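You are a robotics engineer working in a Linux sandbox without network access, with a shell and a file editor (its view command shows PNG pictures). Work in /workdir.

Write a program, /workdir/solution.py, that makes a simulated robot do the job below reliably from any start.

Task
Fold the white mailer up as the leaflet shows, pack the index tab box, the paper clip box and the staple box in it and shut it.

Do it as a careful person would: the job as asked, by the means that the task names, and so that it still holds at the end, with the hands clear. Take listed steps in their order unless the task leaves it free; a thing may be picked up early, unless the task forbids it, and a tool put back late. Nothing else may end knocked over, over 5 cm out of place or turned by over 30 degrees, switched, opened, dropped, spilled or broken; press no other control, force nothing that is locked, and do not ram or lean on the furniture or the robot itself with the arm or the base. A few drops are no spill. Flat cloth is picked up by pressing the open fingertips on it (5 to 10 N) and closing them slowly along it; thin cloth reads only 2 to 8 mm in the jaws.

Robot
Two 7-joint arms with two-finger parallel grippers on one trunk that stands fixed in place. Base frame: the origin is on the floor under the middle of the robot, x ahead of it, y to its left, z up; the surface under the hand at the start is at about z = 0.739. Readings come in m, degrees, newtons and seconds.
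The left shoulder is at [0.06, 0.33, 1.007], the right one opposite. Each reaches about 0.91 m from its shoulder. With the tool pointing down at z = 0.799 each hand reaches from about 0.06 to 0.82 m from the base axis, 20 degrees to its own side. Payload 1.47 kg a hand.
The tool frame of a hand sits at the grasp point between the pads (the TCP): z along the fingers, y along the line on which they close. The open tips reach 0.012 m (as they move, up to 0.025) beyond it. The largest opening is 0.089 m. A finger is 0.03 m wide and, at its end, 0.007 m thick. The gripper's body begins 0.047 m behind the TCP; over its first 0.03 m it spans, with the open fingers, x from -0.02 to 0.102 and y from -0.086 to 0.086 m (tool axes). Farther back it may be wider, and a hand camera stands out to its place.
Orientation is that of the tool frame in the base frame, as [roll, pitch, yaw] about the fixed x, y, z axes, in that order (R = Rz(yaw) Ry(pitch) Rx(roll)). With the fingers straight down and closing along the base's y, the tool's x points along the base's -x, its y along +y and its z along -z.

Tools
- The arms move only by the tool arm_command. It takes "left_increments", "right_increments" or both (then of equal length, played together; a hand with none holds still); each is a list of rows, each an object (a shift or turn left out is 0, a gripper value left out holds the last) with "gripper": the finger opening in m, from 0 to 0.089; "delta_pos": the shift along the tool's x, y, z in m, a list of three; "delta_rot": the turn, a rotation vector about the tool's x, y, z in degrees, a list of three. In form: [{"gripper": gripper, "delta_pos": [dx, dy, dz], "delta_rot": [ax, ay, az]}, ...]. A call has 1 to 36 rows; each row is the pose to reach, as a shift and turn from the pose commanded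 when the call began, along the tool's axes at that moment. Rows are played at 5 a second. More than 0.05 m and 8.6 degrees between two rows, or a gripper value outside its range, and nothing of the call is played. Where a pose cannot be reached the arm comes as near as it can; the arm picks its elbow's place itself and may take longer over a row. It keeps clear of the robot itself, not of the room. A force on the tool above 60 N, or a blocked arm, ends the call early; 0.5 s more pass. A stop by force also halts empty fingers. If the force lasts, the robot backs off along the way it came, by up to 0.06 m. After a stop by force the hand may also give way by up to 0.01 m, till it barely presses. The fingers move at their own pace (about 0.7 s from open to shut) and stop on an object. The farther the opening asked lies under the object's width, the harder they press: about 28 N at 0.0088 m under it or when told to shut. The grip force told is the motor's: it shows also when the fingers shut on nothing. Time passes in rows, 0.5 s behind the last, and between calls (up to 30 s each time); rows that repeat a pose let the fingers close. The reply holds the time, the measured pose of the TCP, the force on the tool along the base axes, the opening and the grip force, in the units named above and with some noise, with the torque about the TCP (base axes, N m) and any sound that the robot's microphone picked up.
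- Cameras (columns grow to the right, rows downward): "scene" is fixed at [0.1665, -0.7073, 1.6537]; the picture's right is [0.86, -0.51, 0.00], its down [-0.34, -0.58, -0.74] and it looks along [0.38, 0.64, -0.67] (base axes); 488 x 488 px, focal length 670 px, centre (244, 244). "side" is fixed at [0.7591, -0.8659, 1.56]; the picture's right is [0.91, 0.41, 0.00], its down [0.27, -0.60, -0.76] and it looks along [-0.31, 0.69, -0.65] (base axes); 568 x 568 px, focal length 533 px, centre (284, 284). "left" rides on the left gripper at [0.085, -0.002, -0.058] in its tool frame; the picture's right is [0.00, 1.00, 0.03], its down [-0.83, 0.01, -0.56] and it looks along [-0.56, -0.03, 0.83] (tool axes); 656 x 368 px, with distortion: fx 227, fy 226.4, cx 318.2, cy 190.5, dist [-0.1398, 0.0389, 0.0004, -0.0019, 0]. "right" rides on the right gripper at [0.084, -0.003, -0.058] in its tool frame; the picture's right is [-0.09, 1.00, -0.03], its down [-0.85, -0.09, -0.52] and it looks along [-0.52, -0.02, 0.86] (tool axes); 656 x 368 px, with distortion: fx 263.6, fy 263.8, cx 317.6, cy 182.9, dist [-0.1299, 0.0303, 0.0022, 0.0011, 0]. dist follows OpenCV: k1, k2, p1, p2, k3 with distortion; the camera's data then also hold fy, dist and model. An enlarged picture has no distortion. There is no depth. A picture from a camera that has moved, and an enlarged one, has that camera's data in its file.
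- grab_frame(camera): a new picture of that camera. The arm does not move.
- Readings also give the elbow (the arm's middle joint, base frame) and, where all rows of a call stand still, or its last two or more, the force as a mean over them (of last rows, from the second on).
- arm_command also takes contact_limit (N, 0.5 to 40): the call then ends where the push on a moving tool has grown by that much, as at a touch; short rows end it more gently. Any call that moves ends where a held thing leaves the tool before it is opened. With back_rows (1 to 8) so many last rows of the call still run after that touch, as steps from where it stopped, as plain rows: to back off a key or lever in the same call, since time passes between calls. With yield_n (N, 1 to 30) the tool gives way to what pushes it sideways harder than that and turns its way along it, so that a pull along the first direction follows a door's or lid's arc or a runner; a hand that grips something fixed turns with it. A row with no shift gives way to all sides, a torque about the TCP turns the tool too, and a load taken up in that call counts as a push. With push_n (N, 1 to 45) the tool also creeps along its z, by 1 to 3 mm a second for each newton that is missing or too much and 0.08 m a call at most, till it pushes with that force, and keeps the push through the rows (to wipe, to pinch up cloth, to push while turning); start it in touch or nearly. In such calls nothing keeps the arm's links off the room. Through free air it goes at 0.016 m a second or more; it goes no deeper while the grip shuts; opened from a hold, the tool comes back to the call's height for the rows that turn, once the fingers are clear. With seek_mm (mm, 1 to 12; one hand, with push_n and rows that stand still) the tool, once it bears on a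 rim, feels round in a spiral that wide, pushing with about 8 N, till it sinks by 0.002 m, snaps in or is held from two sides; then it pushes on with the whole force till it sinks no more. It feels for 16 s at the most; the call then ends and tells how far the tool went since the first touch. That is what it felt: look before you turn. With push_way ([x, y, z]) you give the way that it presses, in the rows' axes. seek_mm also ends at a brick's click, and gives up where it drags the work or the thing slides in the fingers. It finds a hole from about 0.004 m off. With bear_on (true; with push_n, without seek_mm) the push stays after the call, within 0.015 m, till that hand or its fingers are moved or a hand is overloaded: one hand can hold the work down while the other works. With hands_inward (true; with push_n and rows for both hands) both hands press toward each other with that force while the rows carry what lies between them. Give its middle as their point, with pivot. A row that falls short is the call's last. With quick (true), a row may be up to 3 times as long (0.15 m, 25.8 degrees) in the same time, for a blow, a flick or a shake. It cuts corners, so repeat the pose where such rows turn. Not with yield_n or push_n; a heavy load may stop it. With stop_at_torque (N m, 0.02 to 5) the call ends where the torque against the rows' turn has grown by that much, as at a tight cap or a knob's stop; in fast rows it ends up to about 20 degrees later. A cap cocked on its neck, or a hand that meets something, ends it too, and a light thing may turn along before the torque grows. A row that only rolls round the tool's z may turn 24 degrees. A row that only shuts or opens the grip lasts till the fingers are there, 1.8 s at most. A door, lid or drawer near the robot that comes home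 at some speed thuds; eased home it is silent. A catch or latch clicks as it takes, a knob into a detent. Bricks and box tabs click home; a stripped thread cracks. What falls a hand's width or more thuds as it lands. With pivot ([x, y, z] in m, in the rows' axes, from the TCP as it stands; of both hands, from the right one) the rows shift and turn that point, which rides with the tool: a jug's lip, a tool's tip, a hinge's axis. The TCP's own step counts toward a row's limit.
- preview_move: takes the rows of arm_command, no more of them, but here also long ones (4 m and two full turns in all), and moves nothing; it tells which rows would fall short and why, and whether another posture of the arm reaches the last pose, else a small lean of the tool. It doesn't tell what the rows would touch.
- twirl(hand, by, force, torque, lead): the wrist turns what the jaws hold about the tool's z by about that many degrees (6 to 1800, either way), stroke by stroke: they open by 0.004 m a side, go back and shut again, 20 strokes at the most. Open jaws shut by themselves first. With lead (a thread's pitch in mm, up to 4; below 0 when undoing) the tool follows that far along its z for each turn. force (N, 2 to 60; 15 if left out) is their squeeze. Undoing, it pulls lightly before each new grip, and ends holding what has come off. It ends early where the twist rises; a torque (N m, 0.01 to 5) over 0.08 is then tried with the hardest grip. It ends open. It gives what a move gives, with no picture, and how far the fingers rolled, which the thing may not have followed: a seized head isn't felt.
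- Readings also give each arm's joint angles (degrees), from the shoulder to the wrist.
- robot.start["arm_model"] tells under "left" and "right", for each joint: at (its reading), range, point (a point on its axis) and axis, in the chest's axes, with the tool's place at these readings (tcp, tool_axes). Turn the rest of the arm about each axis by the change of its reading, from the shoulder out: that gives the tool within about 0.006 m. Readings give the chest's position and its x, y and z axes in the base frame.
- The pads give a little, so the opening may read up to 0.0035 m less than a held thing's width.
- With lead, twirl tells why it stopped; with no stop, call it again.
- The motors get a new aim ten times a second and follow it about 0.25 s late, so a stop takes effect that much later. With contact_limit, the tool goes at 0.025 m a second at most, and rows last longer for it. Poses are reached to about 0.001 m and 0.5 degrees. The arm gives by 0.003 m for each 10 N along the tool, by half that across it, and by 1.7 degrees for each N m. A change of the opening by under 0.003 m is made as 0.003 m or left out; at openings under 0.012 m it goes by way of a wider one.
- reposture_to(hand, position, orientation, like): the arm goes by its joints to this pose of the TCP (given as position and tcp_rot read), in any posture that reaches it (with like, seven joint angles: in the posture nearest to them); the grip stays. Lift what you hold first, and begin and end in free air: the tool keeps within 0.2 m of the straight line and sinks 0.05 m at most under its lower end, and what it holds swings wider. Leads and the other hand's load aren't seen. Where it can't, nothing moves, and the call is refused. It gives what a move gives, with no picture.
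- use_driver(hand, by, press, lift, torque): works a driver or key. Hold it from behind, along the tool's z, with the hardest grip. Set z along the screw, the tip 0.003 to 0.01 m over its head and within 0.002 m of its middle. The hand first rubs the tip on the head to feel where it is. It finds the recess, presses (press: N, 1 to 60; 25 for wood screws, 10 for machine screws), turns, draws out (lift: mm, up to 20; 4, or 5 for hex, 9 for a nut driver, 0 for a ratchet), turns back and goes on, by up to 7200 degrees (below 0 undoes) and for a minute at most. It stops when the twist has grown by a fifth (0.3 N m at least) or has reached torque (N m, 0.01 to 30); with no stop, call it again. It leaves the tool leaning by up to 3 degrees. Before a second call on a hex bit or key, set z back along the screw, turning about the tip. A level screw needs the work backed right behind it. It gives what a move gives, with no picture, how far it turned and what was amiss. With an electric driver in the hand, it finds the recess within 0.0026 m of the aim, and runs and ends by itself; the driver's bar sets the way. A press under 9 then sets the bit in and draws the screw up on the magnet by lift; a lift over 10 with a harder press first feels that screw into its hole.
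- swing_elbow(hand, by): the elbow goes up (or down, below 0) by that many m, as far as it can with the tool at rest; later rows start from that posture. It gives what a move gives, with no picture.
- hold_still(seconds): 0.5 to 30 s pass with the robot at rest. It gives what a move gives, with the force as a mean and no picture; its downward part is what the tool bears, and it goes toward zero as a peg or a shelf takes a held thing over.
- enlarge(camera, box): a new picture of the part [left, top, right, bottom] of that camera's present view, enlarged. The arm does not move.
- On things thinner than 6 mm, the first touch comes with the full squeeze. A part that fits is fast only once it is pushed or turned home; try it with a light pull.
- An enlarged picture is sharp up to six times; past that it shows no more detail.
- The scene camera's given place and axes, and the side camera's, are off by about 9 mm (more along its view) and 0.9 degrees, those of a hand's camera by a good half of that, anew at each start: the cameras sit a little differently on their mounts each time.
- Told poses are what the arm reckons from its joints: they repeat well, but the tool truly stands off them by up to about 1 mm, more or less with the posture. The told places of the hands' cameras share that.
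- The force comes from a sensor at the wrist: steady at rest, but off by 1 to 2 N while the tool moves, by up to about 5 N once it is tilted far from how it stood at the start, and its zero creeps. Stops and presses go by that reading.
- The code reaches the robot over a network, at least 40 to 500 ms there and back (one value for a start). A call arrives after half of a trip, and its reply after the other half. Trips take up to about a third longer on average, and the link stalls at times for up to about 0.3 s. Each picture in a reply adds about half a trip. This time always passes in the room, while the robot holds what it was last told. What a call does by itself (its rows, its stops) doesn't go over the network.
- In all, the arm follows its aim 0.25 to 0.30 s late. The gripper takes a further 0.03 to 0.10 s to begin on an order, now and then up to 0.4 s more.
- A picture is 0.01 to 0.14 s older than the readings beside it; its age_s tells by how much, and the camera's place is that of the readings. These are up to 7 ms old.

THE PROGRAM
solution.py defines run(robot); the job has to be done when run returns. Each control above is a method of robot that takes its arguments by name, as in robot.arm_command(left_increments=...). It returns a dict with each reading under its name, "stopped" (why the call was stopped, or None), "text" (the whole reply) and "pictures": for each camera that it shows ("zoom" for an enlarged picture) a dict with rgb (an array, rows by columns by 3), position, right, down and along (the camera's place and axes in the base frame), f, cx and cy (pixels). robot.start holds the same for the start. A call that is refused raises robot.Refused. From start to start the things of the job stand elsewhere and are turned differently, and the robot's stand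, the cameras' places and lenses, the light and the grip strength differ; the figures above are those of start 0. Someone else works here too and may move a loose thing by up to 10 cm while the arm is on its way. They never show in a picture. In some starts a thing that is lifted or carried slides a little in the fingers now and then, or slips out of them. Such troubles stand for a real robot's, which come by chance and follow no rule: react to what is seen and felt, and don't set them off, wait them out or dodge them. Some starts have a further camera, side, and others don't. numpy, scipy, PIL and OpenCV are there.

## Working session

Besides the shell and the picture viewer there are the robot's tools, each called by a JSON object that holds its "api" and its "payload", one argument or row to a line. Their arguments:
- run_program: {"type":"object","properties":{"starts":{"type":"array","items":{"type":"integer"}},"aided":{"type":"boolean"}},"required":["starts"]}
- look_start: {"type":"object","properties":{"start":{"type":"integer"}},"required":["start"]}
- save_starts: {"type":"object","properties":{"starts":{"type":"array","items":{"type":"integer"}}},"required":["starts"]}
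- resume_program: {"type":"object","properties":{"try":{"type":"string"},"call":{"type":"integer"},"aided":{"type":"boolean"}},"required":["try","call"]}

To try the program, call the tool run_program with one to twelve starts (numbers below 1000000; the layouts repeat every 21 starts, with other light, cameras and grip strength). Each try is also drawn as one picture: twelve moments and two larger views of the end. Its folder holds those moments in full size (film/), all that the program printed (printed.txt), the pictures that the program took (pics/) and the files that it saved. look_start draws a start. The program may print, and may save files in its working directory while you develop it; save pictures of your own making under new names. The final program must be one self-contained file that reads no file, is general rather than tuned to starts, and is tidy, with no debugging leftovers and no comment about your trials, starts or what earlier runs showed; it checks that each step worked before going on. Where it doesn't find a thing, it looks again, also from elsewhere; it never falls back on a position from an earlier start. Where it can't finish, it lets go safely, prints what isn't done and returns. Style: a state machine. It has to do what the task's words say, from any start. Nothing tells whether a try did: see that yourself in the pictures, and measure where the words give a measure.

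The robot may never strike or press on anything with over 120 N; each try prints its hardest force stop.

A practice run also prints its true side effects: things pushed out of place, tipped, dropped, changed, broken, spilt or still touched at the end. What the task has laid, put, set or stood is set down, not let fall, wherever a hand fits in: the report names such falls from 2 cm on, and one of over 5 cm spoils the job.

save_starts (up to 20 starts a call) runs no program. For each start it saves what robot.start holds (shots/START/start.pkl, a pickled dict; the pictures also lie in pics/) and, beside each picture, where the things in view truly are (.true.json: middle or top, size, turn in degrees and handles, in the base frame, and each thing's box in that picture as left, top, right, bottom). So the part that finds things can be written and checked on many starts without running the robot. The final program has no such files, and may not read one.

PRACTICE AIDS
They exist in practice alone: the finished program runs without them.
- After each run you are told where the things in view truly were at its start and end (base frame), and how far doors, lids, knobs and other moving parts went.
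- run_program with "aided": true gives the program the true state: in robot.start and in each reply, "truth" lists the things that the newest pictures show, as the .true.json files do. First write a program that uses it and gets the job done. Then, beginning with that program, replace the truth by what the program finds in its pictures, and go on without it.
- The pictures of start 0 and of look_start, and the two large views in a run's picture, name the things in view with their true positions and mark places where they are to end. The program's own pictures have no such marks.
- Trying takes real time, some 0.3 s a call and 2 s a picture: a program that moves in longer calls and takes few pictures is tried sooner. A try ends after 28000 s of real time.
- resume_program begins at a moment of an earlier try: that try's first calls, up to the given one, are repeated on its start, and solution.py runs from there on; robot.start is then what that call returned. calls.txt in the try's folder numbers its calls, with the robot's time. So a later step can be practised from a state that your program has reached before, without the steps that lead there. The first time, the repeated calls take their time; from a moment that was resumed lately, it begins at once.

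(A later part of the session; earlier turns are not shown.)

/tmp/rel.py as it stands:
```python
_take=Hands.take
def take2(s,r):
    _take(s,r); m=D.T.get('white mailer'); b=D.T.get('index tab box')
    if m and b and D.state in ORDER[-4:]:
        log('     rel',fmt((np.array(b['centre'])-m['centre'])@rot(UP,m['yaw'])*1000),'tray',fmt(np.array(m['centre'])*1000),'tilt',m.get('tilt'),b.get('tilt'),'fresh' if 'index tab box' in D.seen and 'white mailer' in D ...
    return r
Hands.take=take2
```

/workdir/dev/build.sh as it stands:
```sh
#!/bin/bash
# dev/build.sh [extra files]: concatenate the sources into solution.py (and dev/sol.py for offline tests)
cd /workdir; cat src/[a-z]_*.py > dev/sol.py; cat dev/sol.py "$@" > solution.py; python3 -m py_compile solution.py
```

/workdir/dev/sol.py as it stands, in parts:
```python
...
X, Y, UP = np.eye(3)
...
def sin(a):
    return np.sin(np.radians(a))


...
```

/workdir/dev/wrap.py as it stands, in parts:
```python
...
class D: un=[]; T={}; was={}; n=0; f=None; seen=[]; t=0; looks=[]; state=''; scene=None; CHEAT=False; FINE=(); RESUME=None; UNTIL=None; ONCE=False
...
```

{"api": "resume_program", "payload": {
  "try": "123_start327",
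  "call": 645,
  "aided": true
}}

```text
start 327: the program ran to its end; ended at 980 s after 20 calls; force stops 0; side effects: starter box right dust is still touched; starter box left dust is still touched; picture: runs/125_start327/film.png
truly, at the start (base frame, m): white mailer middle [0.513, 0.039, 0.737], turned -90.0 degrees; index tab box middle [0.878, -0.277, 0.743], turned -166.0 degrees; white mailer inside top [0.517, 0.039, 0.739], turned -90.0 degrees; paper clip box middle [0.651, -0.209, 0.744], turned 108.0 degrees; staple box middle [0.388, 0.296, 0.744], turned -135.0 degrees; white mailer left front ear middle [0.428, 0.153, 0.737], turned to -0.0 degrees (shut 90.0, open 0.0); white mailer left wall top middle [0.513, 0.201, 0.737], turned to 0.0 degrees (shut 90.0, open 0.0); white mailer left inner wall middle [0.513, 0.236, 0.737], turned to 0.0 degrees (shut 90.0, open 0.0); white mailer left outer wall middle [0.513, 0.165, 0.737], turned to -0.0 degrees (shut 90.0, open 0.0); white mailer right inner wall middle [0.513, -0.158, 0.737], turned to 0.0 degrees (shut 90.0, open 0.0); white mailer right wall top middle [0.513, -0.123, 0.737], turned to 0.0 degrees (shut 90.0, open 0.0); white mailer front wall middle [0.427, 0.039, 0.737], turned to 0.0 degrees (shut 90.0, open 0.0); white mailer right outer wall middle [0.513, -0.087, 0.737], turned to -0.0 degrees (shut 90.0, open 0.0); white mailer right front ear middle [0.428, -0.075, 0.737], turned to -0.0 degrees (shut 90.0, open 0.0); white mailer left back ear middle [0.598, 0.152, 0.737], turned to 0.0 degrees (shut 90.0, open 0.0); white mailer right back ear middle [0.598, -0.075, 0.737], turned to 0.0 degrees (shut 90.0, open 0.0)
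truly, at the end (base frame, m): white mailer middle [0.434, -0.002, 0.738], turned 90.0 degrees; index tab box middle [0.433, -0.002, 0.747], turned 180.0 degrees; paper clip box middle [0.429, -0.001, 0.763], turned 0.0 degrees; staple box middle [0.424, -0.002, 0.779], turned 180.0 degrees; white mailer right lid wing middle [0.435, 0.078, 0.825], turned to 96.2 degrees (shut 90.0, open 0.0); white mailer left lid wing middle [0.434, -0.08, 0.825], turned to 98.1 degrees (shut 90.0, open 0.0); white mailer right wall top middle [0.434, 0.088, 0.802], turned to 92.8 degrees (shut 90.0, open 0.0); white mailer left wall top middle [0.433, -0.092, 0.803], turned to 93.2 degrees (shut 90.0, open 0.0); white mailer right inner wall middle [0.434, 0.084, 0.77], turned to 86.6 degrees (shut 90.0, open 0.0); white mailer left inner wall middle [0.433, -0.088, 0.771], turned to 86.2 degrees (shut 90.0, open 0.0); white mailer right outer wall middle [0.434, 0.092, 0.77], turned to 89.6 degrees (shut 90.0, open 0.0); white mailer left outer wall middle [0.433, -0.095, 0.771], turned to 89.6 degrees (shut 90.0, open 0.0); white mailer lid middle [0.417, -0.002, 0.841], turned to 41.8 degrees (shut 90.0, open 0.0); white mailer tuck flap middle [0.472, -0.002, 0.901], turned to -1.4 degrees (shut 90.0, open 0.0); white mailer front wall middle [0.488, -0.002, 0.77], turned to 89.4 degrees (shut 90.0, open 0.0); white mailer back wall middle [0.38, -0.002, 0.771], turned to 91.2 degrees (shut 90.0, open 0.0)
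truly, parts that move: white mailer left front ear turns from 90 (shut) to 0 (open) degrees: -0 at the start, -0 to -0 on the way, -0 at the end; white mailer left wall top turns from 90 (shut) to 0 (open) degrees: 0 at the start, 0 to 93.2 on the way, 93.2 at the end; white mailer left inner wall turns from 90 (shut) to 0 (open) degrees: 0 at the start, 0 to 86.2 on the way, 86.2 at the end; white mailer left outer wall turns from 90 (shut) to 0 (open) degrees: -0 at the start, -0 to 89.6 on the way, 89.6 at the end; white mailer right inner wall turns from 90 (shut) to 0 (open) degrees: 0 at the start, 0 to 86.6 on the way, 86.6 at the end; white mailer right wall top turns from 90 (shut) to 0 (open) degrees: 0 at the start, 0 to 92.8 on the way, 92.8 at the end; white mailer front wall turns from 90 (shut) to 0 (open) degrees: 0 at the start, 0 to 89.4 on the way, 89.4 at the end; white mailer right outer wall turns from 90 (shut) to 0 (open) degrees: -0 at the start, -0 to 89.6 on the way, 89.6 at the end
```

```bash
cd /workdir && cut -c1-230 runs/125_start327/log.txt | sed -n '/#656/,$p'
```

```text
#656 t=970 play2 L(117.9 56.4 133.1) F(-0 -0 0) o2.9/25 R(-118.0 56.8 133.5) F(1 -0 0) o2.9/25  |
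     rel -0.0 4.0 9.0 tray 437.0 0.0 737.0 tilt 0 0 fresh
#657 t=973 play2 L(77.8 21.2 133.7) F(2 -1 0) o2.9/24 R(-78.3 21.2 134.2) F(-1 0 1) o2.9/25  | x=436 y=-2 w+=96 w-=98 ind(433 -2 746 y180 t0) pap(428 -2 762 y0 t0) sta(424 -2 779 y180 t0)
     rel -0.0 3.0 9.0 tray 436.0 -2.0 737.0 tilt 0 0 fresh
#658 t=974 play2 L(77.8 21.2 133.8) F(3 -0 -0) o2.9/25 R(-78.4 21.3 134.2) F(-2 -0 0) o2.9/25  |
     rel -0.0 3.0 9.0 tray 436.0 -2.0 737.0 tilt 0 0 fresh
#659 t=974 play2 L(78.1 13.4 129.9) F(2 0 -1) o2.9/25 R(-77.9 14.5 129.8) F(-1 -1 0) o2.9/25  | lid=5
     rel -0.1 3.0 9.0 tray 435.0 -2.0 737.0 tilt 0 0 fresh
#660 t=976 play2 L(78.3 7.1 125.1) F(1 -1 -1) o2.9/25 R(-78.2 7.1 125.1) F(-0 -0 0) o2.9/25  | x=434 lid=10 back=91
     rel -0.0 2.0 9.0 tray 434.0 -2.0 737.0 tilt 0 0 fresh
#661 t=976 play2 L(78.2 1.4 120.3) F(1 -0 0) o2.9/25 R(-78.5 1.3 119.7) F(-1 0 1) o2.9/24  | lid=16 ind(431 -2 747 y180 t0) pap(427 -1 763 y0 t0)
     rel -0.0 3.0 9.0 tray 434.0 -2.0 738.0 tilt 0 0 fresh
#662 t=977 play2 L(78.6 -4.4 113.7) F(2 -0 1) o2.9/25 R(-78.4 -4.1 113.1) F(-2 -1 1) o2.9/25  | lid=22
     rel -0.0 2.0 9.0 tray 434.0 -2.0 738.0 tilt 0 0 fresh
#663 t=978 play2 L(78.6 -9.3 106.8) F(2 0 2) o2.9/25 R(-78.1 -8.8 106.1) F(-2 -1 1) o2.9/24  | lid=29 ind(433 -2 747 y179 t0)
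     rel -0.0 1.0 9.0 tray 434.0 -2.0 738.0 tilt 0 0 fresh
#664 t=979 play2 L(77.9 -12.9 99.8) F(2 -1 0) o2.9/25 R(-78.4 -13.0 99.0) F(-3 -0 0) o2.9/25  | lid=35
     rel 1.0 1.0 9.0 tray 434.0 -3.0 738.0 tilt 0 0 fresh
#665 t=980 play2 L(78.5 -16.0 92.3) F(2 -1 0) o2.9/25 R(-78.2 -16.4 91.1) F(-3 -1 1) o2.9/25  | lid=42
     rel -0.0 1.0 9.0 tray 434.0 -2.0 738.0 tilt 0 0 fresh
== fold the tuck flap call 665 t=980
== time 980 real 40 cpu 1
```

```bash
cd /workdir; cat > /tmp/exp.py <<'E'
D.RESUME=('123_start327','fold the wings'); D.ONCE=True
_wp=wing_pose
def wing_pose(mailer,side,lid,*a):
    p=_wp(mailer,side,lid,*a); return p._replace(p=p.p-UP*0.004*sin(lid))
E
dev/build.sh dev/wrap.py /tmp/rel.py /tmp/exp.py
```

```text
(no output)
```

{"api": "resume_program", "payload": {
  "try": "123_start327",
  "call": 645,
  "aided": true
}}

```text
start 327: the program ran to its end; ended at 1029 s after 50 calls; force stops 0; side effects: none; picture: runs/126_start327/film.png
truly, at the start (base frame, m): white mailer middle [0.513, 0.039, 0.737], turned -90.0 degrees; index tab box middle [0.878, -0.277, 0.743], turned -166.0 degrees; white mailer inside top [0.517, 0.039, 0.739], turned -90.0 degrees; paper clip box middle [0.651, -0.209, 0.744], turned 108.0 degrees; staple box middle [0.388, 0.296, 0.744], turned -135.0 degrees; white mailer left front ear middle [0.428, 0.153, 0.737], turned to -0.0 degrees (shut 90.0, open 0.0); white mailer left wall top middle [0.513, 0.201, 0.737], turned to 0.0 degrees (shut 90.0, open 0.0); white mailer left inner wall middle [0.513, 0.236, 0.737], turned to 0.0 degrees (shut 90.0, open 0.0); white mailer left outer wall middle [0.513, 0.165, 0.737], turned to -0.0 degrees (shut 90.0, open 0.0); white mailer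 right inner wall middle [0.513, -0.158, 0.737], turned to 0.0 degrees (shut 90.0, open 0.0); white mailer right wall top middle [0.513, -0.123, 0.737], turned to 0.0 degrees (shut 90.0, open 0.0); white mailer front wall middle [0.427, 0.039, 0.737], turned to 0.0 degrees (shut 90.0, open 0.0); white mailer right outer wall middle [0.513, -0.087, 0.737], turned to -0.0 degrees (shut 90.0, open 0.0); white mailer right front ear middle [0.428, -0.075, 0.737], turned to -0.0 degrees (shut 90.0, open 0.0); white mailer left back ear middle [0.598, 0.152, 0.737], turned to 0.0 degrees (shut 90.0, open 0.0); white mailer right back ear middle [0.598, -0.075, 0.737], turned to 0.0 degrees (shut 90.0, open 0.0)
truly, at the end (base frame, m): white mailer middle [0.424, -0.002, 0.737], turned 90.0 degrees; index tab box middle [0.423, -0.002, 0.746], turned 180.0 degrees; paper clip box middle [0.419, -0.001, 0.762], turned 0.0 degrees; staple box middle [0.414, -0.002, 0.779], turned 180.0 degrees; white mailer left wall top middle [0.424, -0.092, 0.802], turned to 93.2 degrees (shut 90.0, open 0.0); white mailer right wall top middle [0.424, 0.088, 0.802], turned to 92.8 degrees (shut 90.0, open 0.0); white mailer left outer wall middle [0.424, -0.096, 0.77], turned to 89.6 degrees (shut 90.0, open 0.0); white mailer right outer wall middle [0.424, 0.091, 0.77], turned to 89.6 degrees (shut 90.0, open 0.0); white mailer left inner wall middle [0.424, -0.089, 0.77], turned to 86.2 degrees (shut 90.0, open 0.0); white mailer left lid wing middle [0.422, -0.085, 0.776], turned to 89.0 degrees (shut 90.0, open 0.0); white mailer right inner wall middle [0.424, 0.084, 0.77], turned to 86.6 degrees (shut 90.0, open 0.0); white mailer right lid wing middle [0.423, 0.08, 0.776],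 turned to 89.1 degrees (shut 90.0, open 0.0); white mailer lid middle [0.424, -0.002, 0.8], turned to 91.4 degrees (shut 90.0, open 0.0); white mailer front wall middle [0.478, -0.002, 0.77], turned to 89.2 degrees (shut 90.0, open 0.0); white mailer tuck flap middle [0.475, -0.002, 0.769], turned to 88.2 degrees (shut 90.0, open 0.0); white mailer back wall middle [0.371, -0.002, 0.77], turned to 91.1 degrees (shut 90.0, open 0.0)
truly, parts that move: white mailer left front ear turns from 90 (shut) to 0 (open) degrees: -0 at the start, -0 to -0 on the way, -0 at the end; white mailer left wall top turns from 90 (shut) to 0 (open) degrees: 0 at the start, 0 to 93.2 on the way, 93.2 at the end; white mailer left inner wall turns from 90 (shut) to 0 (open) degrees: 0 at the start, 0 to 86.2 on the way, 86.2 at the end; white mailer left outer wall turns from 90 (shut) to 0 (open) degrees: -0 at the start, -0 to 89.6 on the way, 89.6 at the end; white mailer right inner wall turns from 90 (shut) to 0 (open) degrees: 0 at the start, 0 to 86.6 on the way, 86.6 at the end; white mailer right wall top turns from 90 (shut) to 0 (open) degrees: 0 at the start, 0 to 92.8 on the way, 92.8 at the end; white mailer front wall turns from 90 (shut) to 0 (open) degrees: 0 at the start, 0 to 89.5 on the way, 89.2 at the end; white mailer right outer wall turns from 90 (shut) to 0 (open) degrees: -0 at the start, -0 to 89.6 on the way, 89.6 at the end
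The mailer is folded, packed and shut.
```

```bash
cd /workdir && cut -c1-170 runs/126_start327/log.txt | sed -E 's/ (ind|pap|sta)\([^)]*\)?//g' | awk '/rel/{ if($0==last) next; last=$0 } {print}' | sed -n '/#656/,/#672/p;/check/p'
```

```text
#656 t=971 fold_wings L(118.2 58.0 132.8) F(0 -0 -0) o2.9/25 R(-119.0 57.4 132.7) F(1 -1 0) o2.9/25  | x=436
     rel 1.1 4.0 9.0 tray 436.0 -1.0 738.0 tilt 0 0 fresh
#657 t=974 fold_wings L(78.1 22.5 133.9) F(0 -1 -1) o2.9/25 R(-78.2 21.6 133.8) F(-0 -0 -0) o2.9/25  | y=-2 w+=97 w-=97
     rel -0.0 4.0 9.0 tray 436.0 -2.0 738.0 tilt 0 0 fresh
#658 t=976 fold_wings L(78.1 -15.8 90.4) F(0 -2 2) o2.9/25 R(-78.6 -15.7 88.1) F(-1 -1 0) o2.9/25  | x=433 lid=42 back=91
     rel -0.0 2.0 9.0 tray 433.0 -1.0 737.0 tilt 0 0 fresh
== fold the tuck flap call 658 t=976
#659 t=978 off_wing R(-160.8 -42.4 119.4) F(-0 -0 1) o16.1  | w-=88
     rel 1.0 2.0 9.0 tray 433.0 -2.0 737.0 tilt 0 0 fresh
#660 t=982 fold_tuck R(-100.1 -37.1 169.4) F(-0 -1 1) o49.9  |
  look1 0.81 err(0.8 -0.3 1.9) w-=98/88
#663 t=985 fold_tuck R(-57.9 -37.9 168.8) F(-1 -2 1) o3.2/25  | x=431
     rel -0.0 2.0 9.0 tray 431.0 -3.0 738.0 tilt 0 0 fresh
#664 t=987 off_wing L(160.9 -41.8 119.4) F(-1 -2 -3) o16.1  | lid=40 w+=88
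     rel -0.0 3.0 9.0 tray 432.0 -2.0 738.0 tilt 0 0 fresh
#665 t=991 fold_tuck L(9.7 2.6 150.4) F(1 0 2) o84.8  |
     rel 1.0 3.0 9.0 tray 432.0 -2.0 738.0 tilt 0 0 fresh
#666 t=992 fold_tuck L(10.1 -8.7 140.6) F(1 0 2) o84.8  |
#667 t=995 fold_tuck L(9.4 -13.3 120.4) F(0 0 1) o70.8 R(-57.6 -42.9 126.4) F(-1 -1 1) o3.2/25  | x=429 tuck=80 lid=39
     rel 1.0 1.0 9.0 tray 429.0 -3.0 739.0 tilt 2 2 fresh
#668 t=996 fold_tuck L(9.5 -16.0 117.6) F(1 0 4) o70.8/1  |
     rel -0.0 1.0 9.0 tray 430.0 -3.0 739.0 tilt 1 1 fresh
#669 t=997 fold_tuck R(-57.9 -42.6 126.5) F(-0 -1 1) o13.9  | x=427 tuck=73 lid=42
     rel -0.0 1.0 9.0 tray 427.0 -2.0 737.0 tilt 0 0 fresh
#670 t=998 fold_tuck R(-99.3 -42.6 126.6) F(-0 -1 1) o13.9  |
#671 t=1000 fold_tuck R(-118.0 -14.9 103.3) F(0 -1 1) o13.9  | x=425 tuck=71
     rel -0.0 1.0 9.0 tray 425.0 -2.0 737.0 tilt 0 0 fresh
== tuck the flap in call 671 t=1000
#672 t=1001 approach R(-93.3 -15.1 86.1) F(0 -1 0)  |
  check lid=91/91
```

```bash
cd /workdir; dev/build.sh && cp -r src bak/src_127 && cp solution.py bak/solution_127.py && awk 'length>120' solution.py | wc -l; grep -c "DEV WRAPPER" solution.py; diff bak/solution_121.py solution.py
```

```text
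0
0
867c867
<     LIKELY, SURE = 0.54, 0.65           # shares of a thing's edges that the pictures confirm
---
>     PARTLY, LIKELY, SURE = 0.45, 0.54, 0.65     # shares of a thing's edges that the pictures confirm
937c937
<     def locate_box(self, name, views):
---
>     def locate_box(self, name, views, if_unmoved=SURE):
940c940,941
<         if sureness(box, views, self.mailer) > self.SURE:
---
>         unmoved = norm(box.origin - self.boxes[name].origin) < 0.008
>         if sureness(box, views, self.mailer) > (if_unmoved if unmoved else self.SURE):
943a945,948
>     def sees_box(self, name, side):
>         """Locate a box from close by, where glare may blot out a part of it."""
>         return self.locate_box(name, self.hands.look(side), self.PARTLY)
> 
1563a1569
> BACK = 0.009                            # slides a long box up to the back wall: the tuck flap needs a gap in front
1657c1663
<         if not scene.locate_box(name, hands.look(side)):
---
>         if not scene.sees_box(name, side):
1666c1672,1673
<             if scene.locate_box(name, hands.look(side)) and has_stayed() and not blocked:
---
>             hidden = in_tray(scene, box)
>             if (hidden or scene.sees_box(name, side) and has_stayed()) and not blocked:
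1706c1713
<     if not scene.locate_box(name, hands.look(grasp.side)):
---
>     if not scene.sees_box(name, grasp.side):
1762c1769
<             return abs(x).max() < 0.075 and y.min() > -0.048
---
>             return abs(x).max() < 0.075 and y.min() > -0.047
1767c1774
<     """Stack the held box in the middle of the tray, with its length from front to back."""
---
>     """Stack the held box in the tray, with its length from front to back."""
1769d1775
<     back = min(0.05 - box.size[0] / 2, 0.006)          # the tuck flap needs a gap at the front
1785c1791
<         touched = hands.go(side, grasp.pose(at(0, 0.055), GRIP), grasp.pose(at(back, floor + 0.007), GRIP),
---
>         touched = hands.go(side, grasp.pose(at(0, 0.055), GRIP), grasp.pose(at(0.001, floor + 0.007), GRIP),
1788,1789c1794,1795
<             set_down(hands, at(back, floor), grasp)
<             return hands.fly({side: [grasp.pose(at(y, z), 0.01) for y, z in ((back, floor + 0.02), (-0.005, 0.075))]})
---
>             set_down(hands, at(BACK, floor), grasp)
>             return hands.fly({side: [grasp.pose(at(y, z), 0.01) for y, z in ((BACK, floor + 0.02), (-0.005, 0.075))]})
```

{"api": "run_program", "payload": {
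  "starts": [333,334,335,336,337,338,339,340,341,342,343,344]
}}

```text
start 333: the program ran to its end; ended at 851 s after 591 calls; force stops 0; side effects: paper clip box was let fall 4 cm into its place; picture: runs/127_start333/film.png
truly, at the start (base frame, m): white mailer middle [0.523, 0.182, 0.747], turned -171.0 degrees; index tab box middle [0.872, 0.098, 0.753], turned -167.0 degrees; white mailer inside top [0.524, 0.178, 0.749], turned -171.0 degrees; paper clip box middle [0.6, 0.485, 0.753], turned 138.0 degrees; staple box middle [0.596, -0.186, 0.754], turned 119.0 degrees; white mailer front wall middle [0.51, 0.267, 0.747], turned to 0.0 degrees (shut 90.0, open 0.0); white mailer right front ear middle [0.398, 0.249, 0.747], turned to -0.0 degrees (shut 90.0, open 0.0); white mailer right lid wing middle [0.444, -0.004, 0.747], turned to 0.0 degrees (shut 90.0, open 0.0); white mailer left front ear middle [0.623, 0.283, 0.747], turned to -0.0 degrees (shut 90.0, open 0.0); white mailer right back ear middle [0.423, 0.081, 0.747], turned to 0.0 degrees (shut 90.0, open 0.0); white mailer tuck flap middle [0.561, -0.068, 0.747], turned to -0.0 degrees (shut 90.0, open 0.0); white mailer right outer wall middle [0.399, 0.163, 0.747], turned to -0.0 degrees (shut 90.0, open 0.0); white mailer left outer wall middle [0.648, 0.2, 0.747], turned to -0.0 degrees (shut 90.0, open 0.0); white mailer lid middle [0.549, 0.012, 0.747], turned to -0.0 degrees (shut 90.0, open 0.0); white mailer right wall top middle [0.363, 0.158, 0.747], turned to 0.0 degrees (shut 90.0, open 0.0); white mailer left wall top middle [0.683, 0.206, 0.747], turned to 0.0 degrees (shut 90.0, open 0.0)
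truly, at the end (base frame, m): white mailer middle [0.444, -0.002, 0.747], turned 90.0 degrees; index tab box middle [0.437, -0.001, 0.756], turned 180.0 degrees; white mailer inside top [0.44, -0.002, 0.749], turned 90.0 degrees; paper clip box middle [0.448, -0.001, 0.772], turned 179.0 degrees; staple box middle [0.437, -0.002, 0.788], turned 179.0 degrees; white mailer left wall top middle [0.443, -0.092, 0.812], turned to 93.9 degrees (shut 90.0, open 0.0); white mailer right wall top middle [0.444, 0.088, 0.812], turned to 92.9 degrees (shut 90.0, open 0.0); white mailer left front ear middle [0.474, -0.092, 0.779], turned to 89.5 degrees (shut 90.0, open 0.0); white mailer right front ear middle [0.474, 0.088, 0.779], turned to 89.5 degrees (shut 90.0, open 0.0); white mailer left outer wall middle [0.443, -0.095, 0.78], turned to 89.6 degrees (shut 90.0, open 0.0); white mailer right outer wall middle [0.444, 0.092, 0.78], turned to 89.6 degrees (shut 90.0, open 0.0); white mailer left inner wall middle [0.443, -0.088, 0.78], turned to 85.5 degrees (shut 90.0, open 0.0); white mailer left lid wing middle [0.442, -0.084, 0.786], turned to 89.0 degrees (shut 90.0, open 0.0); white mailer right inner wall middle [0.444, 0.085, 0.78], turned to 86.4 degrees (shut 90.0, open 0.0); white mailer right lid wing middle [0.442, 0.081, 0.786], turned to 89.1 degrees (shut 90.0, open 0.0); white mailer left back ear middle [0.414, -0.092, 0.778], turned to 89.5 degrees (shut 90.0, open 0.0)
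truly, parts that move: white mailer front wall turns from 90 (shut) to 0 (open) degrees: 0 at the start, 0 to 143.7 on the way, 89.2 at the end; white mailer right front ear turns from 90 (shut) to 0 (open) degrees: -0 at the start, -15.7 to 172 on the way, 89.5 at the end; white mailer right lid wing turns from 90 (shut) to 0 (open) degrees: 0 at the start, 0 to 97.4 on the way, 89.1 at the end; white mailer left front ear turns from 90 (shut) to 0 (open) degrees: -0 at the start, -15.7 to 172 on the way, 89.5 at the end; white mailer right back ear turns from 90 (shut) to 0 (open) degrees: 0 at the start, -19.2 to 159.1 on the way, 89.5 at the end; white mailer tuck flap turns from 90 (shut) to 0 (open) degrees: -0 at the start, -2 to 112.2 on the way, 88.2 at the end; white mailer right outer wall turns from 90 (shut) to 0 (open) degrees: -0 at the start, -0.1 to 90.4 on the way, 89.6 at the end; white mailer left outer wall turns from 90 (shut) to 0 (open) degrees: -0 at the start, -0.1 to 90.5 on the way, 89.6 at the end
Could not pack the paper clip box: the box has slipped out of the fingers.
The mailer is folded, packed and shut.

start 334: the program ran to its end; ended at 920 s after 619 calls; force stops 0; side effects: kit cards broken; picture: runs/127_start334/film.png
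truly, at the start (base frame, m): white mailer middle [0.518, -0.089, 0.75], turned -105.0 degrees; index tab box middle [0.602, -0.426, 0.757], turned -107.0 degrees; white mailer inside top [0.522, -0.09, 0.752], turned -105.0 degrees; paper clip box middle [0.849, -0.23, 0.757], turned 19.0 degrees; staple box middle [0.559, 0.209, 0.757], turned 7.0 degrees; white mailer left front ear middle [0.466, 0.043, 0.75], turned to -0.0 degrees (shut 90.0, open 0.0); white mailer right inner wall middle [0.466, -0.279, 0.75], turned to 0.0 degrees (shut 90.0, open 0.0); white mailer right wall top middle [0.475, -0.245, 0.75], turned to 0.0 degrees (shut 90.0, open 0.0); white mailer front wall middle [0.435, -0.066, 0.75], turned to 0.0 degrees (shut 90.0, open 0.0); white mailer right front ear middle [0.406, -0.176, 0.75], turned to -0.0 degrees (shut 90.0, open 0.0); white mailer right outer wall middle [0.485, -0.21, 0.75], turned to -0.0 degrees (shut 90.0, open 0.0); white mailer left outer wall middle [0.551, 0.033, 0.75], turned to -0.0 degrees (shut 90.0, open 0.0); white mailer left wall top middle [0.56, 0.067, 0.75], turned to 0.0 degrees (shut 90.0, open 0.0); white mailer left inner wall middle [0.57, 0.101, 0.75], turned to 0.0 degrees (shut 90.0, open 0.0); white mailer right back ear middle [0.57, -0.221, 0.75], turned to 0.0 degrees (shut 90.0, open 0.0); white mailer left back ear middle [0.63, -0.001, 0.75], turned to 0.0 degrees (shut 90.0, open 0.0)
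truly, at the end (base frame, m): white mailer middle [0.423, -0.003, 0.75], turned 89.0 degrees; index tab box middle [0.42, -0.004, 0.76], turned 179.0 degrees; white mailer inside top [0.419, -0.002, 0.752], turned 89.0 degrees; paper clip box middle [0.418, -0.003, 0.777], turned -1.0 degrees; staple box middle [0.42, -0.003, 0.793], turned -1.0 degrees; white mailer left wall top middle [0.423, -0.093, 0.815], turned to 94.2 degrees (shut 90.0, open 0.0); white mailer right wall top middle [0.424, 0.088, 0.815], turned to 92.9 degrees (shut 90.0, open 0.0); white mailer left front ear middle [0.453, -0.093, 0.782], turned to 89.5 degrees (shut 90.0, open 0.0); white mailer right front ear middle [0.455, 0.087, 0.782], turned to 89.5 degrees (shut 90.0, open 0.0); white mailer left outer wall middle [0.422, -0.096, 0.783], turned to 89.6 degrees (shut 90.0, open 0.0); white mailer right outer wall middle [0.424, 0.091, 0.783], turned to 89.6 degrees (shut 90.0, open 0.0); white mailer left inner wall middle [0.423, -0.089, 0.783], turned to 85.3 degrees (shut 90.0, open 0.0); white mailer left lid wing middle [0.421, -0.085, 0.789], turned to 88.9 degrees (shut 90.0, open 0.0); white mailer right inner wall middle [0.424, 0.084, 0.783], turned to 86.5 degrees (shut 90.0, open 0.0); white mailer right lid wing middle [0.423, 0.08, 0.789], turned to 89.1 degrees (shut 90.0, open 0.0); white mailer left back ear middle [0.393, -0.092, 0.781], turned to 89.5 degrees (shut 90.0, open 0.0)
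truly, parts that move: white mailer left front ear turns from 90 (shut) to 0 (open) degrees: -0 at the start, -18.8 to 172 on the way, 89.5 at the end; white mailer right inner wall turns from 90 (shut) to 0 (open) degrees: 0 at the start, 0 to 109 on the way, 86.5 at the end; white mailer right wall top turns from 90 (shut) to 0 (open) degrees: 0 at the start, 0 to 98.7 on the way, 92.9 at the end; white mailer front wall turns from 90 (shut) to 0 (open) degrees: 0 at the start, 0 to 144.9 on the way, 89.2 at the end; white mailer right front ear turns from 90 (shut) to 0 (open) degrees: -0 at the start, -18.8 to 172 on the way, 89.5 at the end; white mailer right outer wall turns from 90 (shut) to 0 (open) degrees: -0 at the start, -0.1 to 90.5 on the way, 89.6 at the end; white mailer left outer wall turns from 90 (shut) to 0 (open) degrees: -0 at the start, -0.1 to 90.5 on the way, 89.6 at the end; white mailer left wall top turns from 90 (shut) to 0 (open) degrees: 0 at the start, 0 to 99 on the way, 94.2 at the end
Could not pack the index tab box: the fingers missed the index tab box.
The mailer is folded, packed and shut, but something was heard to crack.

start 335: the program ran to its end; ended at 859 s after 528 calls; force stops 0; side effects: none; picture: runs/127_start335/film.png
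truly, at the start (base frame, m): white mailer middle [0.521, -0.136, 0.736], turned -18.0 degrees; index tab box middle [0.574, 0.359, 0.743], turned -19.0 degrees; white mailer inside top [0.522, -0.133, 0.737], turned -18.0 degrees; paper clip box middle [0.725, -0.318, 0.743], turned 169.0 degrees; staple box middle [0.437, -0.296, 0.742], turned -51.0 degrees; white mailer left lid wing middle [0.473, 0.059, 0.736], turned to 0.0 degrees (shut 90.0, open 0.0); white mailer left back ear middle [0.439, -0.02, 0.736], turned to 0.0 degrees (shut 90.0, open 0.0); white mailer lid middle [0.573, 0.027, 0.736], turned to -0.0 degrees (shut 90.0, open 0.0); white mailer tuck flap middle [0.598, 0.104, 0.736], turned to -0.0 degrees (shut 90.0, open 0.0); white mailer back wall middle [0.547, -0.054, 0.736], turned to -0.0 degrees (shut 90.0, open 0.0); white mailer left outer wall middle [0.401, -0.098, 0.736], turned to -0.0 degrees (shut 90.0, open 0.0); white mailer left wall top middle [0.367, -0.087, 0.736], turned to 0.0 degrees (shut 90.0, open 0.0); white mailer left inner wall middle [0.333, -0.076, 0.736], turned to 0.0 degrees (shut 90.0, open 0.0); white mailer right lid wing middle [0.674, -0.006, 0.736], turned to 0.0 degrees (shut 90.0, open 0.0); white mailer right back ear middle [0.655, -0.09, 0.736], turned to 0.0 degrees (shut 90.0, open 0.0); white mailer front wall middle [0.494, -0.218, 0.736], turned to 0.0 degrees (shut 90.0, open 0.0)
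truly, at the end (base frame, m): white mailer middle [0.437, -0.002, 0.736], turned 89.0 degrees; index tab box middle [0.432, -0.002, 0.746], turned -1.0 degrees; white mailer inside top [0.433, -0.002, 0.737], turned 89.0 degrees; paper clip box middle [0.43, -0.002, 0.763], turned 179.0 degrees; staple box middle [0.428, -0.003, 0.779], turned -1.0 degrees; white mailer left wall top middle [0.436, -0.092, 0.801], turned to 94.0 degrees (shut 90.0, open 0.0); white mailer right wall top middle [0.438, 0.088, 0.801], turned to 92.6 degrees (shut 90.0, open 0.0); white mailer left front ear middle [0.466, -0.092, 0.767], turned to 89.5 degrees (shut 90.0, open 0.0); white mailer right front ear middle [0.468, 0.088, 0.767], turned to 89.5 degrees (shut 90.0, open 0.0); white mailer left outer wall middle [0.435, -0.095, 0.769], turned to 89.6 degrees (shut 90.0, open 0.0); white mailer right outer wall middle [0.438, 0.092, 0.769], turned to 89.6 degrees (shut 90.0, open 0.0); white mailer left inner wall middle [0.436, -0.088, 0.769], turned to 85.6 degrees (shut 90.0, open 0.0); white mailer left lid wing middle [0.434, -0.084, 0.775], turned to 88.8 degrees (shut 90.0, open 0.0); white mailer right inner wall middle [0.437, 0.085, 0.769], turned to 86.8 degrees (shut 90.0, open 0.0); white mailer right lid wing middle [0.436, 0.081, 0.775], turned to 89.1 degrees (shut 90.0, open 0.0); white mailer left back ear middle [0.406, -0.092, 0.767], turned to 89.5 degrees (shut 90.0, open 0.0)
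truly, parts that move: white mailer left lid wing turns from 90 (shut) to 0 (open) degrees: 0 at the start, 0 to 97.9 on the way, 88.8 at the end; white mailer left back ear turns from 90 (shut) to 0 (open) degrees: 0 at the start, -17.6 to 169.4 on the way, 89.5 at the end; white mailer lid turns from 90 (shut) to 0 (open) degrees: -0 at the start, -8.5 to 91.4 on the way, 91.4 at the end; white mailer tuck flap turns from 90 (shut) to 0 (open) degrees: -0 at the start, -1.6 to 108 on the way, 88.2 at the end; white mailer back wall turns from 90 (shut) to 0 (open) degrees: -0 at the start, -0 to 144.2 on the way, 91.2 at the end; white mailer left outer wall turns from 90 (shut) to 0 (open) degrees: -0 at the start, -0.1 to 90.5 on the way, 89.6 at the end; white mailer left wall top turns from 90 (shut) to 0 (open) degrees: 0 at the start, 0 to 99 on the way, 94 at the end; white mailer left inner wall turns from 90 (shut) to 0 (open) degrees: 0 at the start, 0 to 110 on the way, 85.6 at the end
The mailer is folded, packed and shut.

start 336: the program ran to its end; ended at 865 s after 558 calls; force stops 0; side effects: none; picture: runs/127_start336/film.png
truly, at the start (base frame, m): white mailer middle [0.637, -0.007, 0.741], turned 119.0 degrees; index tab box middle [0.604, -0.235, 0.748], turned 167.0 degrees; white mailer inside top [0.633, -0.009, 0.742], turned 119.0 degrees; paper clip box middle [0.72, -0.268, 0.748], turned 164.0 degrees; staple box middle [0.624, 0.3, 0.747], turned 29.0 degrees; white mailer tuck flap middle [0.415, -0.128, 0.741], turned to -0.0 degrees (shut 90.0, open 0.0); white mailer lid middle [0.486, -0.09, 0.741], turned to -0.0 degrees (shut 90.0, open 0.0); white mailer left lid wing middle [0.537, -0.183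, 0.741], turned to 0.0 degrees (shut 90.0, open 0.0); white mailer right lid wing middle [0.436, 0.004, 0.741], turned to 0.0 degrees (shut 90.0, open 0.0); white mailer back wall middle [0.561, -0.049, 0.741], turned to -0.0 degrees (shut 90.0, open 0.0); white mailer left back ear middle [0.617, -0.148, 0.741], turned to 0.0 degrees (shut 90.0, open 0.0); white mailer right inner wall middle [0.543, 0.166, 0.741], turned to 0.0 degrees (shut 90.0, open 0.0); white mailer right back ear middle [0.508, 0.052, 0.741], turned to 0.0 degrees (shut 90.0, open 0.0); white mailer right wall top middle [0.559, 0.135, 0.741], turned to 0.0 degrees (shut 90.0, open 0.0); white mailer right outer wall middle [0.577, 0.103, 0.741], turned to -0.0 degrees (shut 90.0, open 0.0); white mailer left outer wall middle [0.697, -0.118, 0.741], turned to -0.0 degrees (shut 90.0, open 0.0)
truly, at the end (base frame, m): white mailer middle [0.439, -0.002, 0.741], turned 89.0 degrees; index tab box middle [0.434, -0.001, 0.751], turned 179.0 degrees; white mailer inside top [0.435, -0.002, 0.742], turned 89.0 degrees; paper clip box middle [0.432, -0.002, 0.768], turned 177.0 degrees; staple box middle [0.433, -0.002, 0.784], turned -2.0 degrees; white mailer left wall top middle [0.438, -0.092, 0.806], turned to 94.1 degrees (shut 90.0, open 0.0); white mailer right wall top middle [0.44, 0.088, 0.806], turned to 92.9 degrees (shut 90.0, open 0.0); white mailer left front ear middle [0.469, -0.093, 0.772], turned to 89.5 degrees (shut 90.0, open 0.0); white mailer right front ear middle [0.47, 0.088, 0.772], turned to 89.5 degrees (shut 90.0, open 0.0); white mailer left outer wall middle [0.438, -0.096, 0.774], turned to 89.6 degrees (shut 90.0, open 0.0); white mailer right outer wall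 middle [0.44, 0.091, 0.774], turned to 89.6 degrees (shut 90.0, open 0.0); white mailer left inner wall middle [0.438, -0.089, 0.773], turned to 85.7 degrees (shut 90.0, open 0.0); white mailer left lid wing middle [0.437, -0.085, 0.78], turned to 88.6 degrees (shut 90.0, open 0.0); white mailer right inner wall middle [0.44, 0.084, 0.774], turned to 86.5 degrees (shut 90.0, open 0.0); white mailer right lid wing middle [0.439, 0.08, 0.78], turned to 89.1 degrees (shut 90.0, open 0.0); white mailer left back ear middle [0.409, -0.092, 0.772], turned to 89.5 degrees (shut 90.0, open 0.0)
truly, parts that move: white mailer tuck flap turns from 90 (shut) to 0 (open) degrees: -0 at the start, -2 to 112.1 on the way, 88.2 at the end; white mailer lid turns from 90 (shut) to 0 (open) degrees: -0 at the start, -8.9 to 91.4 on the way, 91.4 at the end; white mailer left lid wing turns from 90 (shut) to 0 (open) degrees: 0 at the start, 0 to 97.5 on the way, 88.6 at the end; white mailer right lid wing turns from 90 (shut) to 0 (open) degrees: 0 at the start, 0 to 96.7 on the way, 89.1 at the end; white mailer back wall turns from 90 (shut) to 0 (open) degrees: -0 at the start, -0 to 145.3 on the way, 91.2 at the end; white mailer left back ear turns from 90 (shut) to 0 (open) degrees: 0 at the start, -20.8 to 169.2 on the way, 89.5 at the end; white mailer right inner wall turns from 90 (shut) to 0 (open) degrees: 0 at the start, 0 to 107.8 on the way, 86.5 at the end; white mailer right back ear turns from 90 (shut) to 0 (open) degrees: 0 at the start, -20.8 to 172 on the way, 89.5 at the end
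The mailer is folded, packed and shut.

start 337: the program ran to its end; ended at 962 s after 613 calls; force stops 0; side effects: none; picture: runs/127_start337/film.png
truly, at the start (base frame, m): white mailer middle [0.577, -0.094, 0.745], turned 62.0 degrees; index tab box middle [0.614, -0.349, 0.751], turned 115.0 degrees; white mailer inside top [0.574, -0.092, 0.746], turned 62.0 degrees; paper clip box middle [0.732, -0.202, 0.753], turned -155.0 degrees; staple box middle [0.749, 0.296, 0.752], turned 57.0 degrees; white mailer left inner wall middle [0.483, -0.267, 0.745], turned to 0.0 degrees (shut 90.0, open 0.0); white mailer left wall top middle [0.5, -0.236, 0.745], turned to 0.0 degrees (shut 90.0, open 0.0); white mailer left outer wall middle [0.517, -0.205, 0.745], turned to -0.0 degrees (shut 90.0, open 0.0); white mailer left back ear middle [0.448, -0.153, 0.745], turned to 0.0 degrees (shut 90.0, open 0.0); white mailer right lid wing middle [0.477, 0.081, 0.745], turned to 0.0 degrees (shut 90.0, open 0.0); white mailer left front ear middle [0.598, -0.234, 0.745], turned to -0.0 degrees (shut 90.0, open 0.0); white mailer right back ear middle [0.556, 0.047, 0.745], turned to 0.0 degrees (shut 90.0, open 0.0); white mailer lid middle [0.426, -0.012, 0.745], turned to -0.0 degrees (shut 90.0, open 0.0); white mailer tuck flap middle [0.355, 0.027, 0.745], turned to -0.0 degrees (shut 90.0, open 0.0); white mailer left lid wing middle [0.376, -0.105, 0.745], turned to 0.0 degrees (shut 90.0, open 0.0); white mailer back wall middle [0.501, -0.052, 0.745], turned to -0.0 degrees (shut 90.0, open 0.0)
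truly, at the end (base frame, m): white mailer middle [0.438, -0.001, 0.745], turned 90.0 degrees; index tab box middle [0.434, 0.0, 0.754], turned 180.0 degrees; white mailer inside top [0.434, 0.0, 0.746], turned 90.0 degrees; paper clip box middle [0.43, -0.001, 0.772], turned 179.0 degrees; staple box middle [0.434, -0.001, 0.789], turned 179.0 degrees; white mailer left wall top middle [0.438, -0.091, 0.81], turned to 93.6 degrees (shut 90.0, open 0.0); white mailer right wall top middle [0.439, 0.09, 0.81], turned to 92.8 degrees (shut 90.0, open 0.0); white mailer left front ear middle [0.469, -0.091, 0.776], turned to 89.6 degrees (shut 90.0, open 0.0); white mailer right front ear middle [0.469, 0.089, 0.776], turned to 89.5 degrees (shut 90.0, open 0.0); white mailer left outer wall middle [0.438, -0.094, 0.778], turned to 89.6 degrees (shut 90.0, open 0.0); white mailer right outer wall middle [0.439, 0.093, 0.778], turned to 89.6 degrees (shut 90.0, open 0.0); white mailer left inner wall middle [0.438, -0.087, 0.778], turned to 85.7 degrees (shut 90.0, open 0.0); white mailer left lid wing middle [0.437, -0.083, 0.784], turned to 89.0 degrees (shut 90.0, open 0.0); white mailer right inner wall middle [0.439, 0.086, 0.778], turned to 86.6 degrees (shut 90.0, open 0.0); white mailer right lid wing middle [0.437, 0.082, 0.784], turned to 89.1 degrees (shut 90.0, open 0.0); white mailer left back ear middle [0.409, -0.09, 0.776], turned to 89.5 degrees (shut 90.0, open 0.0)
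truly, parts that move: white mailer left inner wall turns from 90 (shut) to 0 (open) degrees: 0 at the start, 0 to 109.3 on the way, 85.7 at the end; white mailer left wall top turns from 90 (shut) to 0 (open) degrees: 0 at the start, 0 to 98.9 on the way, 93.6 at the end; white mailer left outer wall turns from 90 (shut) to 0 (open) degrees: -0 at the start, -0.1 to 90.4 on the way, 89.6 at the end; white mailer left back ear turns from 90 (shut) to 0 (open) degrees: 0 at the start, -18.2 to 168.8 on the way, 89.5 at the end; white mailer right lid wing turns from 90 (shut) to 0 (open) degrees: 0 at the start, -0.2 to 97.2 on the way, 89.1 at the end; white mailer left front ear turns from 90 (shut) to 0 (open) degrees: -0 at the start, -20.7 to 172 on the way, 89.6 at the end; white mailer right back ear turns from 90 (shut) to 0 (open) degrees: 0 at the start, -18.2 to 172 on the way, 89.5 at the end; white mailer lid turns from 90 (shut) to 0 (open) degrees: -0 at the start, -8.5 to 91.4 on the way, 91.4 at the end
Could not lift the back wall: it has slipped off the finger.
The mailer is folded, packed and shut.

start 338: the program ran to its end; ended at 797 s after 552 calls; force stops 0; side effects: none; picture: runs/127_start338/film.png
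truly, at the start (base frame, m): white mailer middle [0.675, 0.019, 0.75], turned 116.0 degrees; index tab box middle [0.771, -0.277, 0.757], turned -175.0 degrees; white mailer inside top [0.672, 0.018, 0.752], turned 116.0 degrees; paper clip box middle [0.654, 0.344, 0.758], turned 121.0 degrees; staple box middle [0.622, -0.222, 0.757], turned -146.0 degrees; white mailer tuck flap middle [0.449, -0.092, 0.75], turned to -0.0 degrees (shut 90.0, open 0.0); white mailer left lid wing middle [0.568, -0.151, 0.75], turned to 0.0 degrees (shut 90.0, open 0.0); white mailer lid middle [0.522, -0.056, 0.75], turned to -0.0 degrees (shut 90.0, open 0.0); white mailer right lid wing middle [0.475, 0.039, 0.75], turned to 0.0 degrees (shut 90.0, open 0.0); white mailer right inner wall middle [0.588, 0.196, 0.75], turned to 0.0 degrees (shut 90.0, open 0.0); white mailer right back ear middle [0.549, 0.084, 0.75], turned to 0.0 degrees (shut 90.0, open 0.0); white mailer right wall top middle [0.604, 0.165, 0.75], turned to 0.0 degrees (shut 90.0, open 0.0); white mailer right outer wall middle [0.62, 0.132, 0.75], turned to -0.0 degrees (shut 90.0, open 0.0); white mailer left back ear middle [0.649, -0.12, 0.75], turned to 0.0 degrees (shut 90.0, open 0.0); white mailer back wall middle [0.598, -0.019, 0.75], turned to -0.0 degrees (shut 90.0, open 0.0); white mailer right front ear middle [0.701, 0.159, 0.75], turned to -0.0 degrees (shut 90.0, open 0.0)
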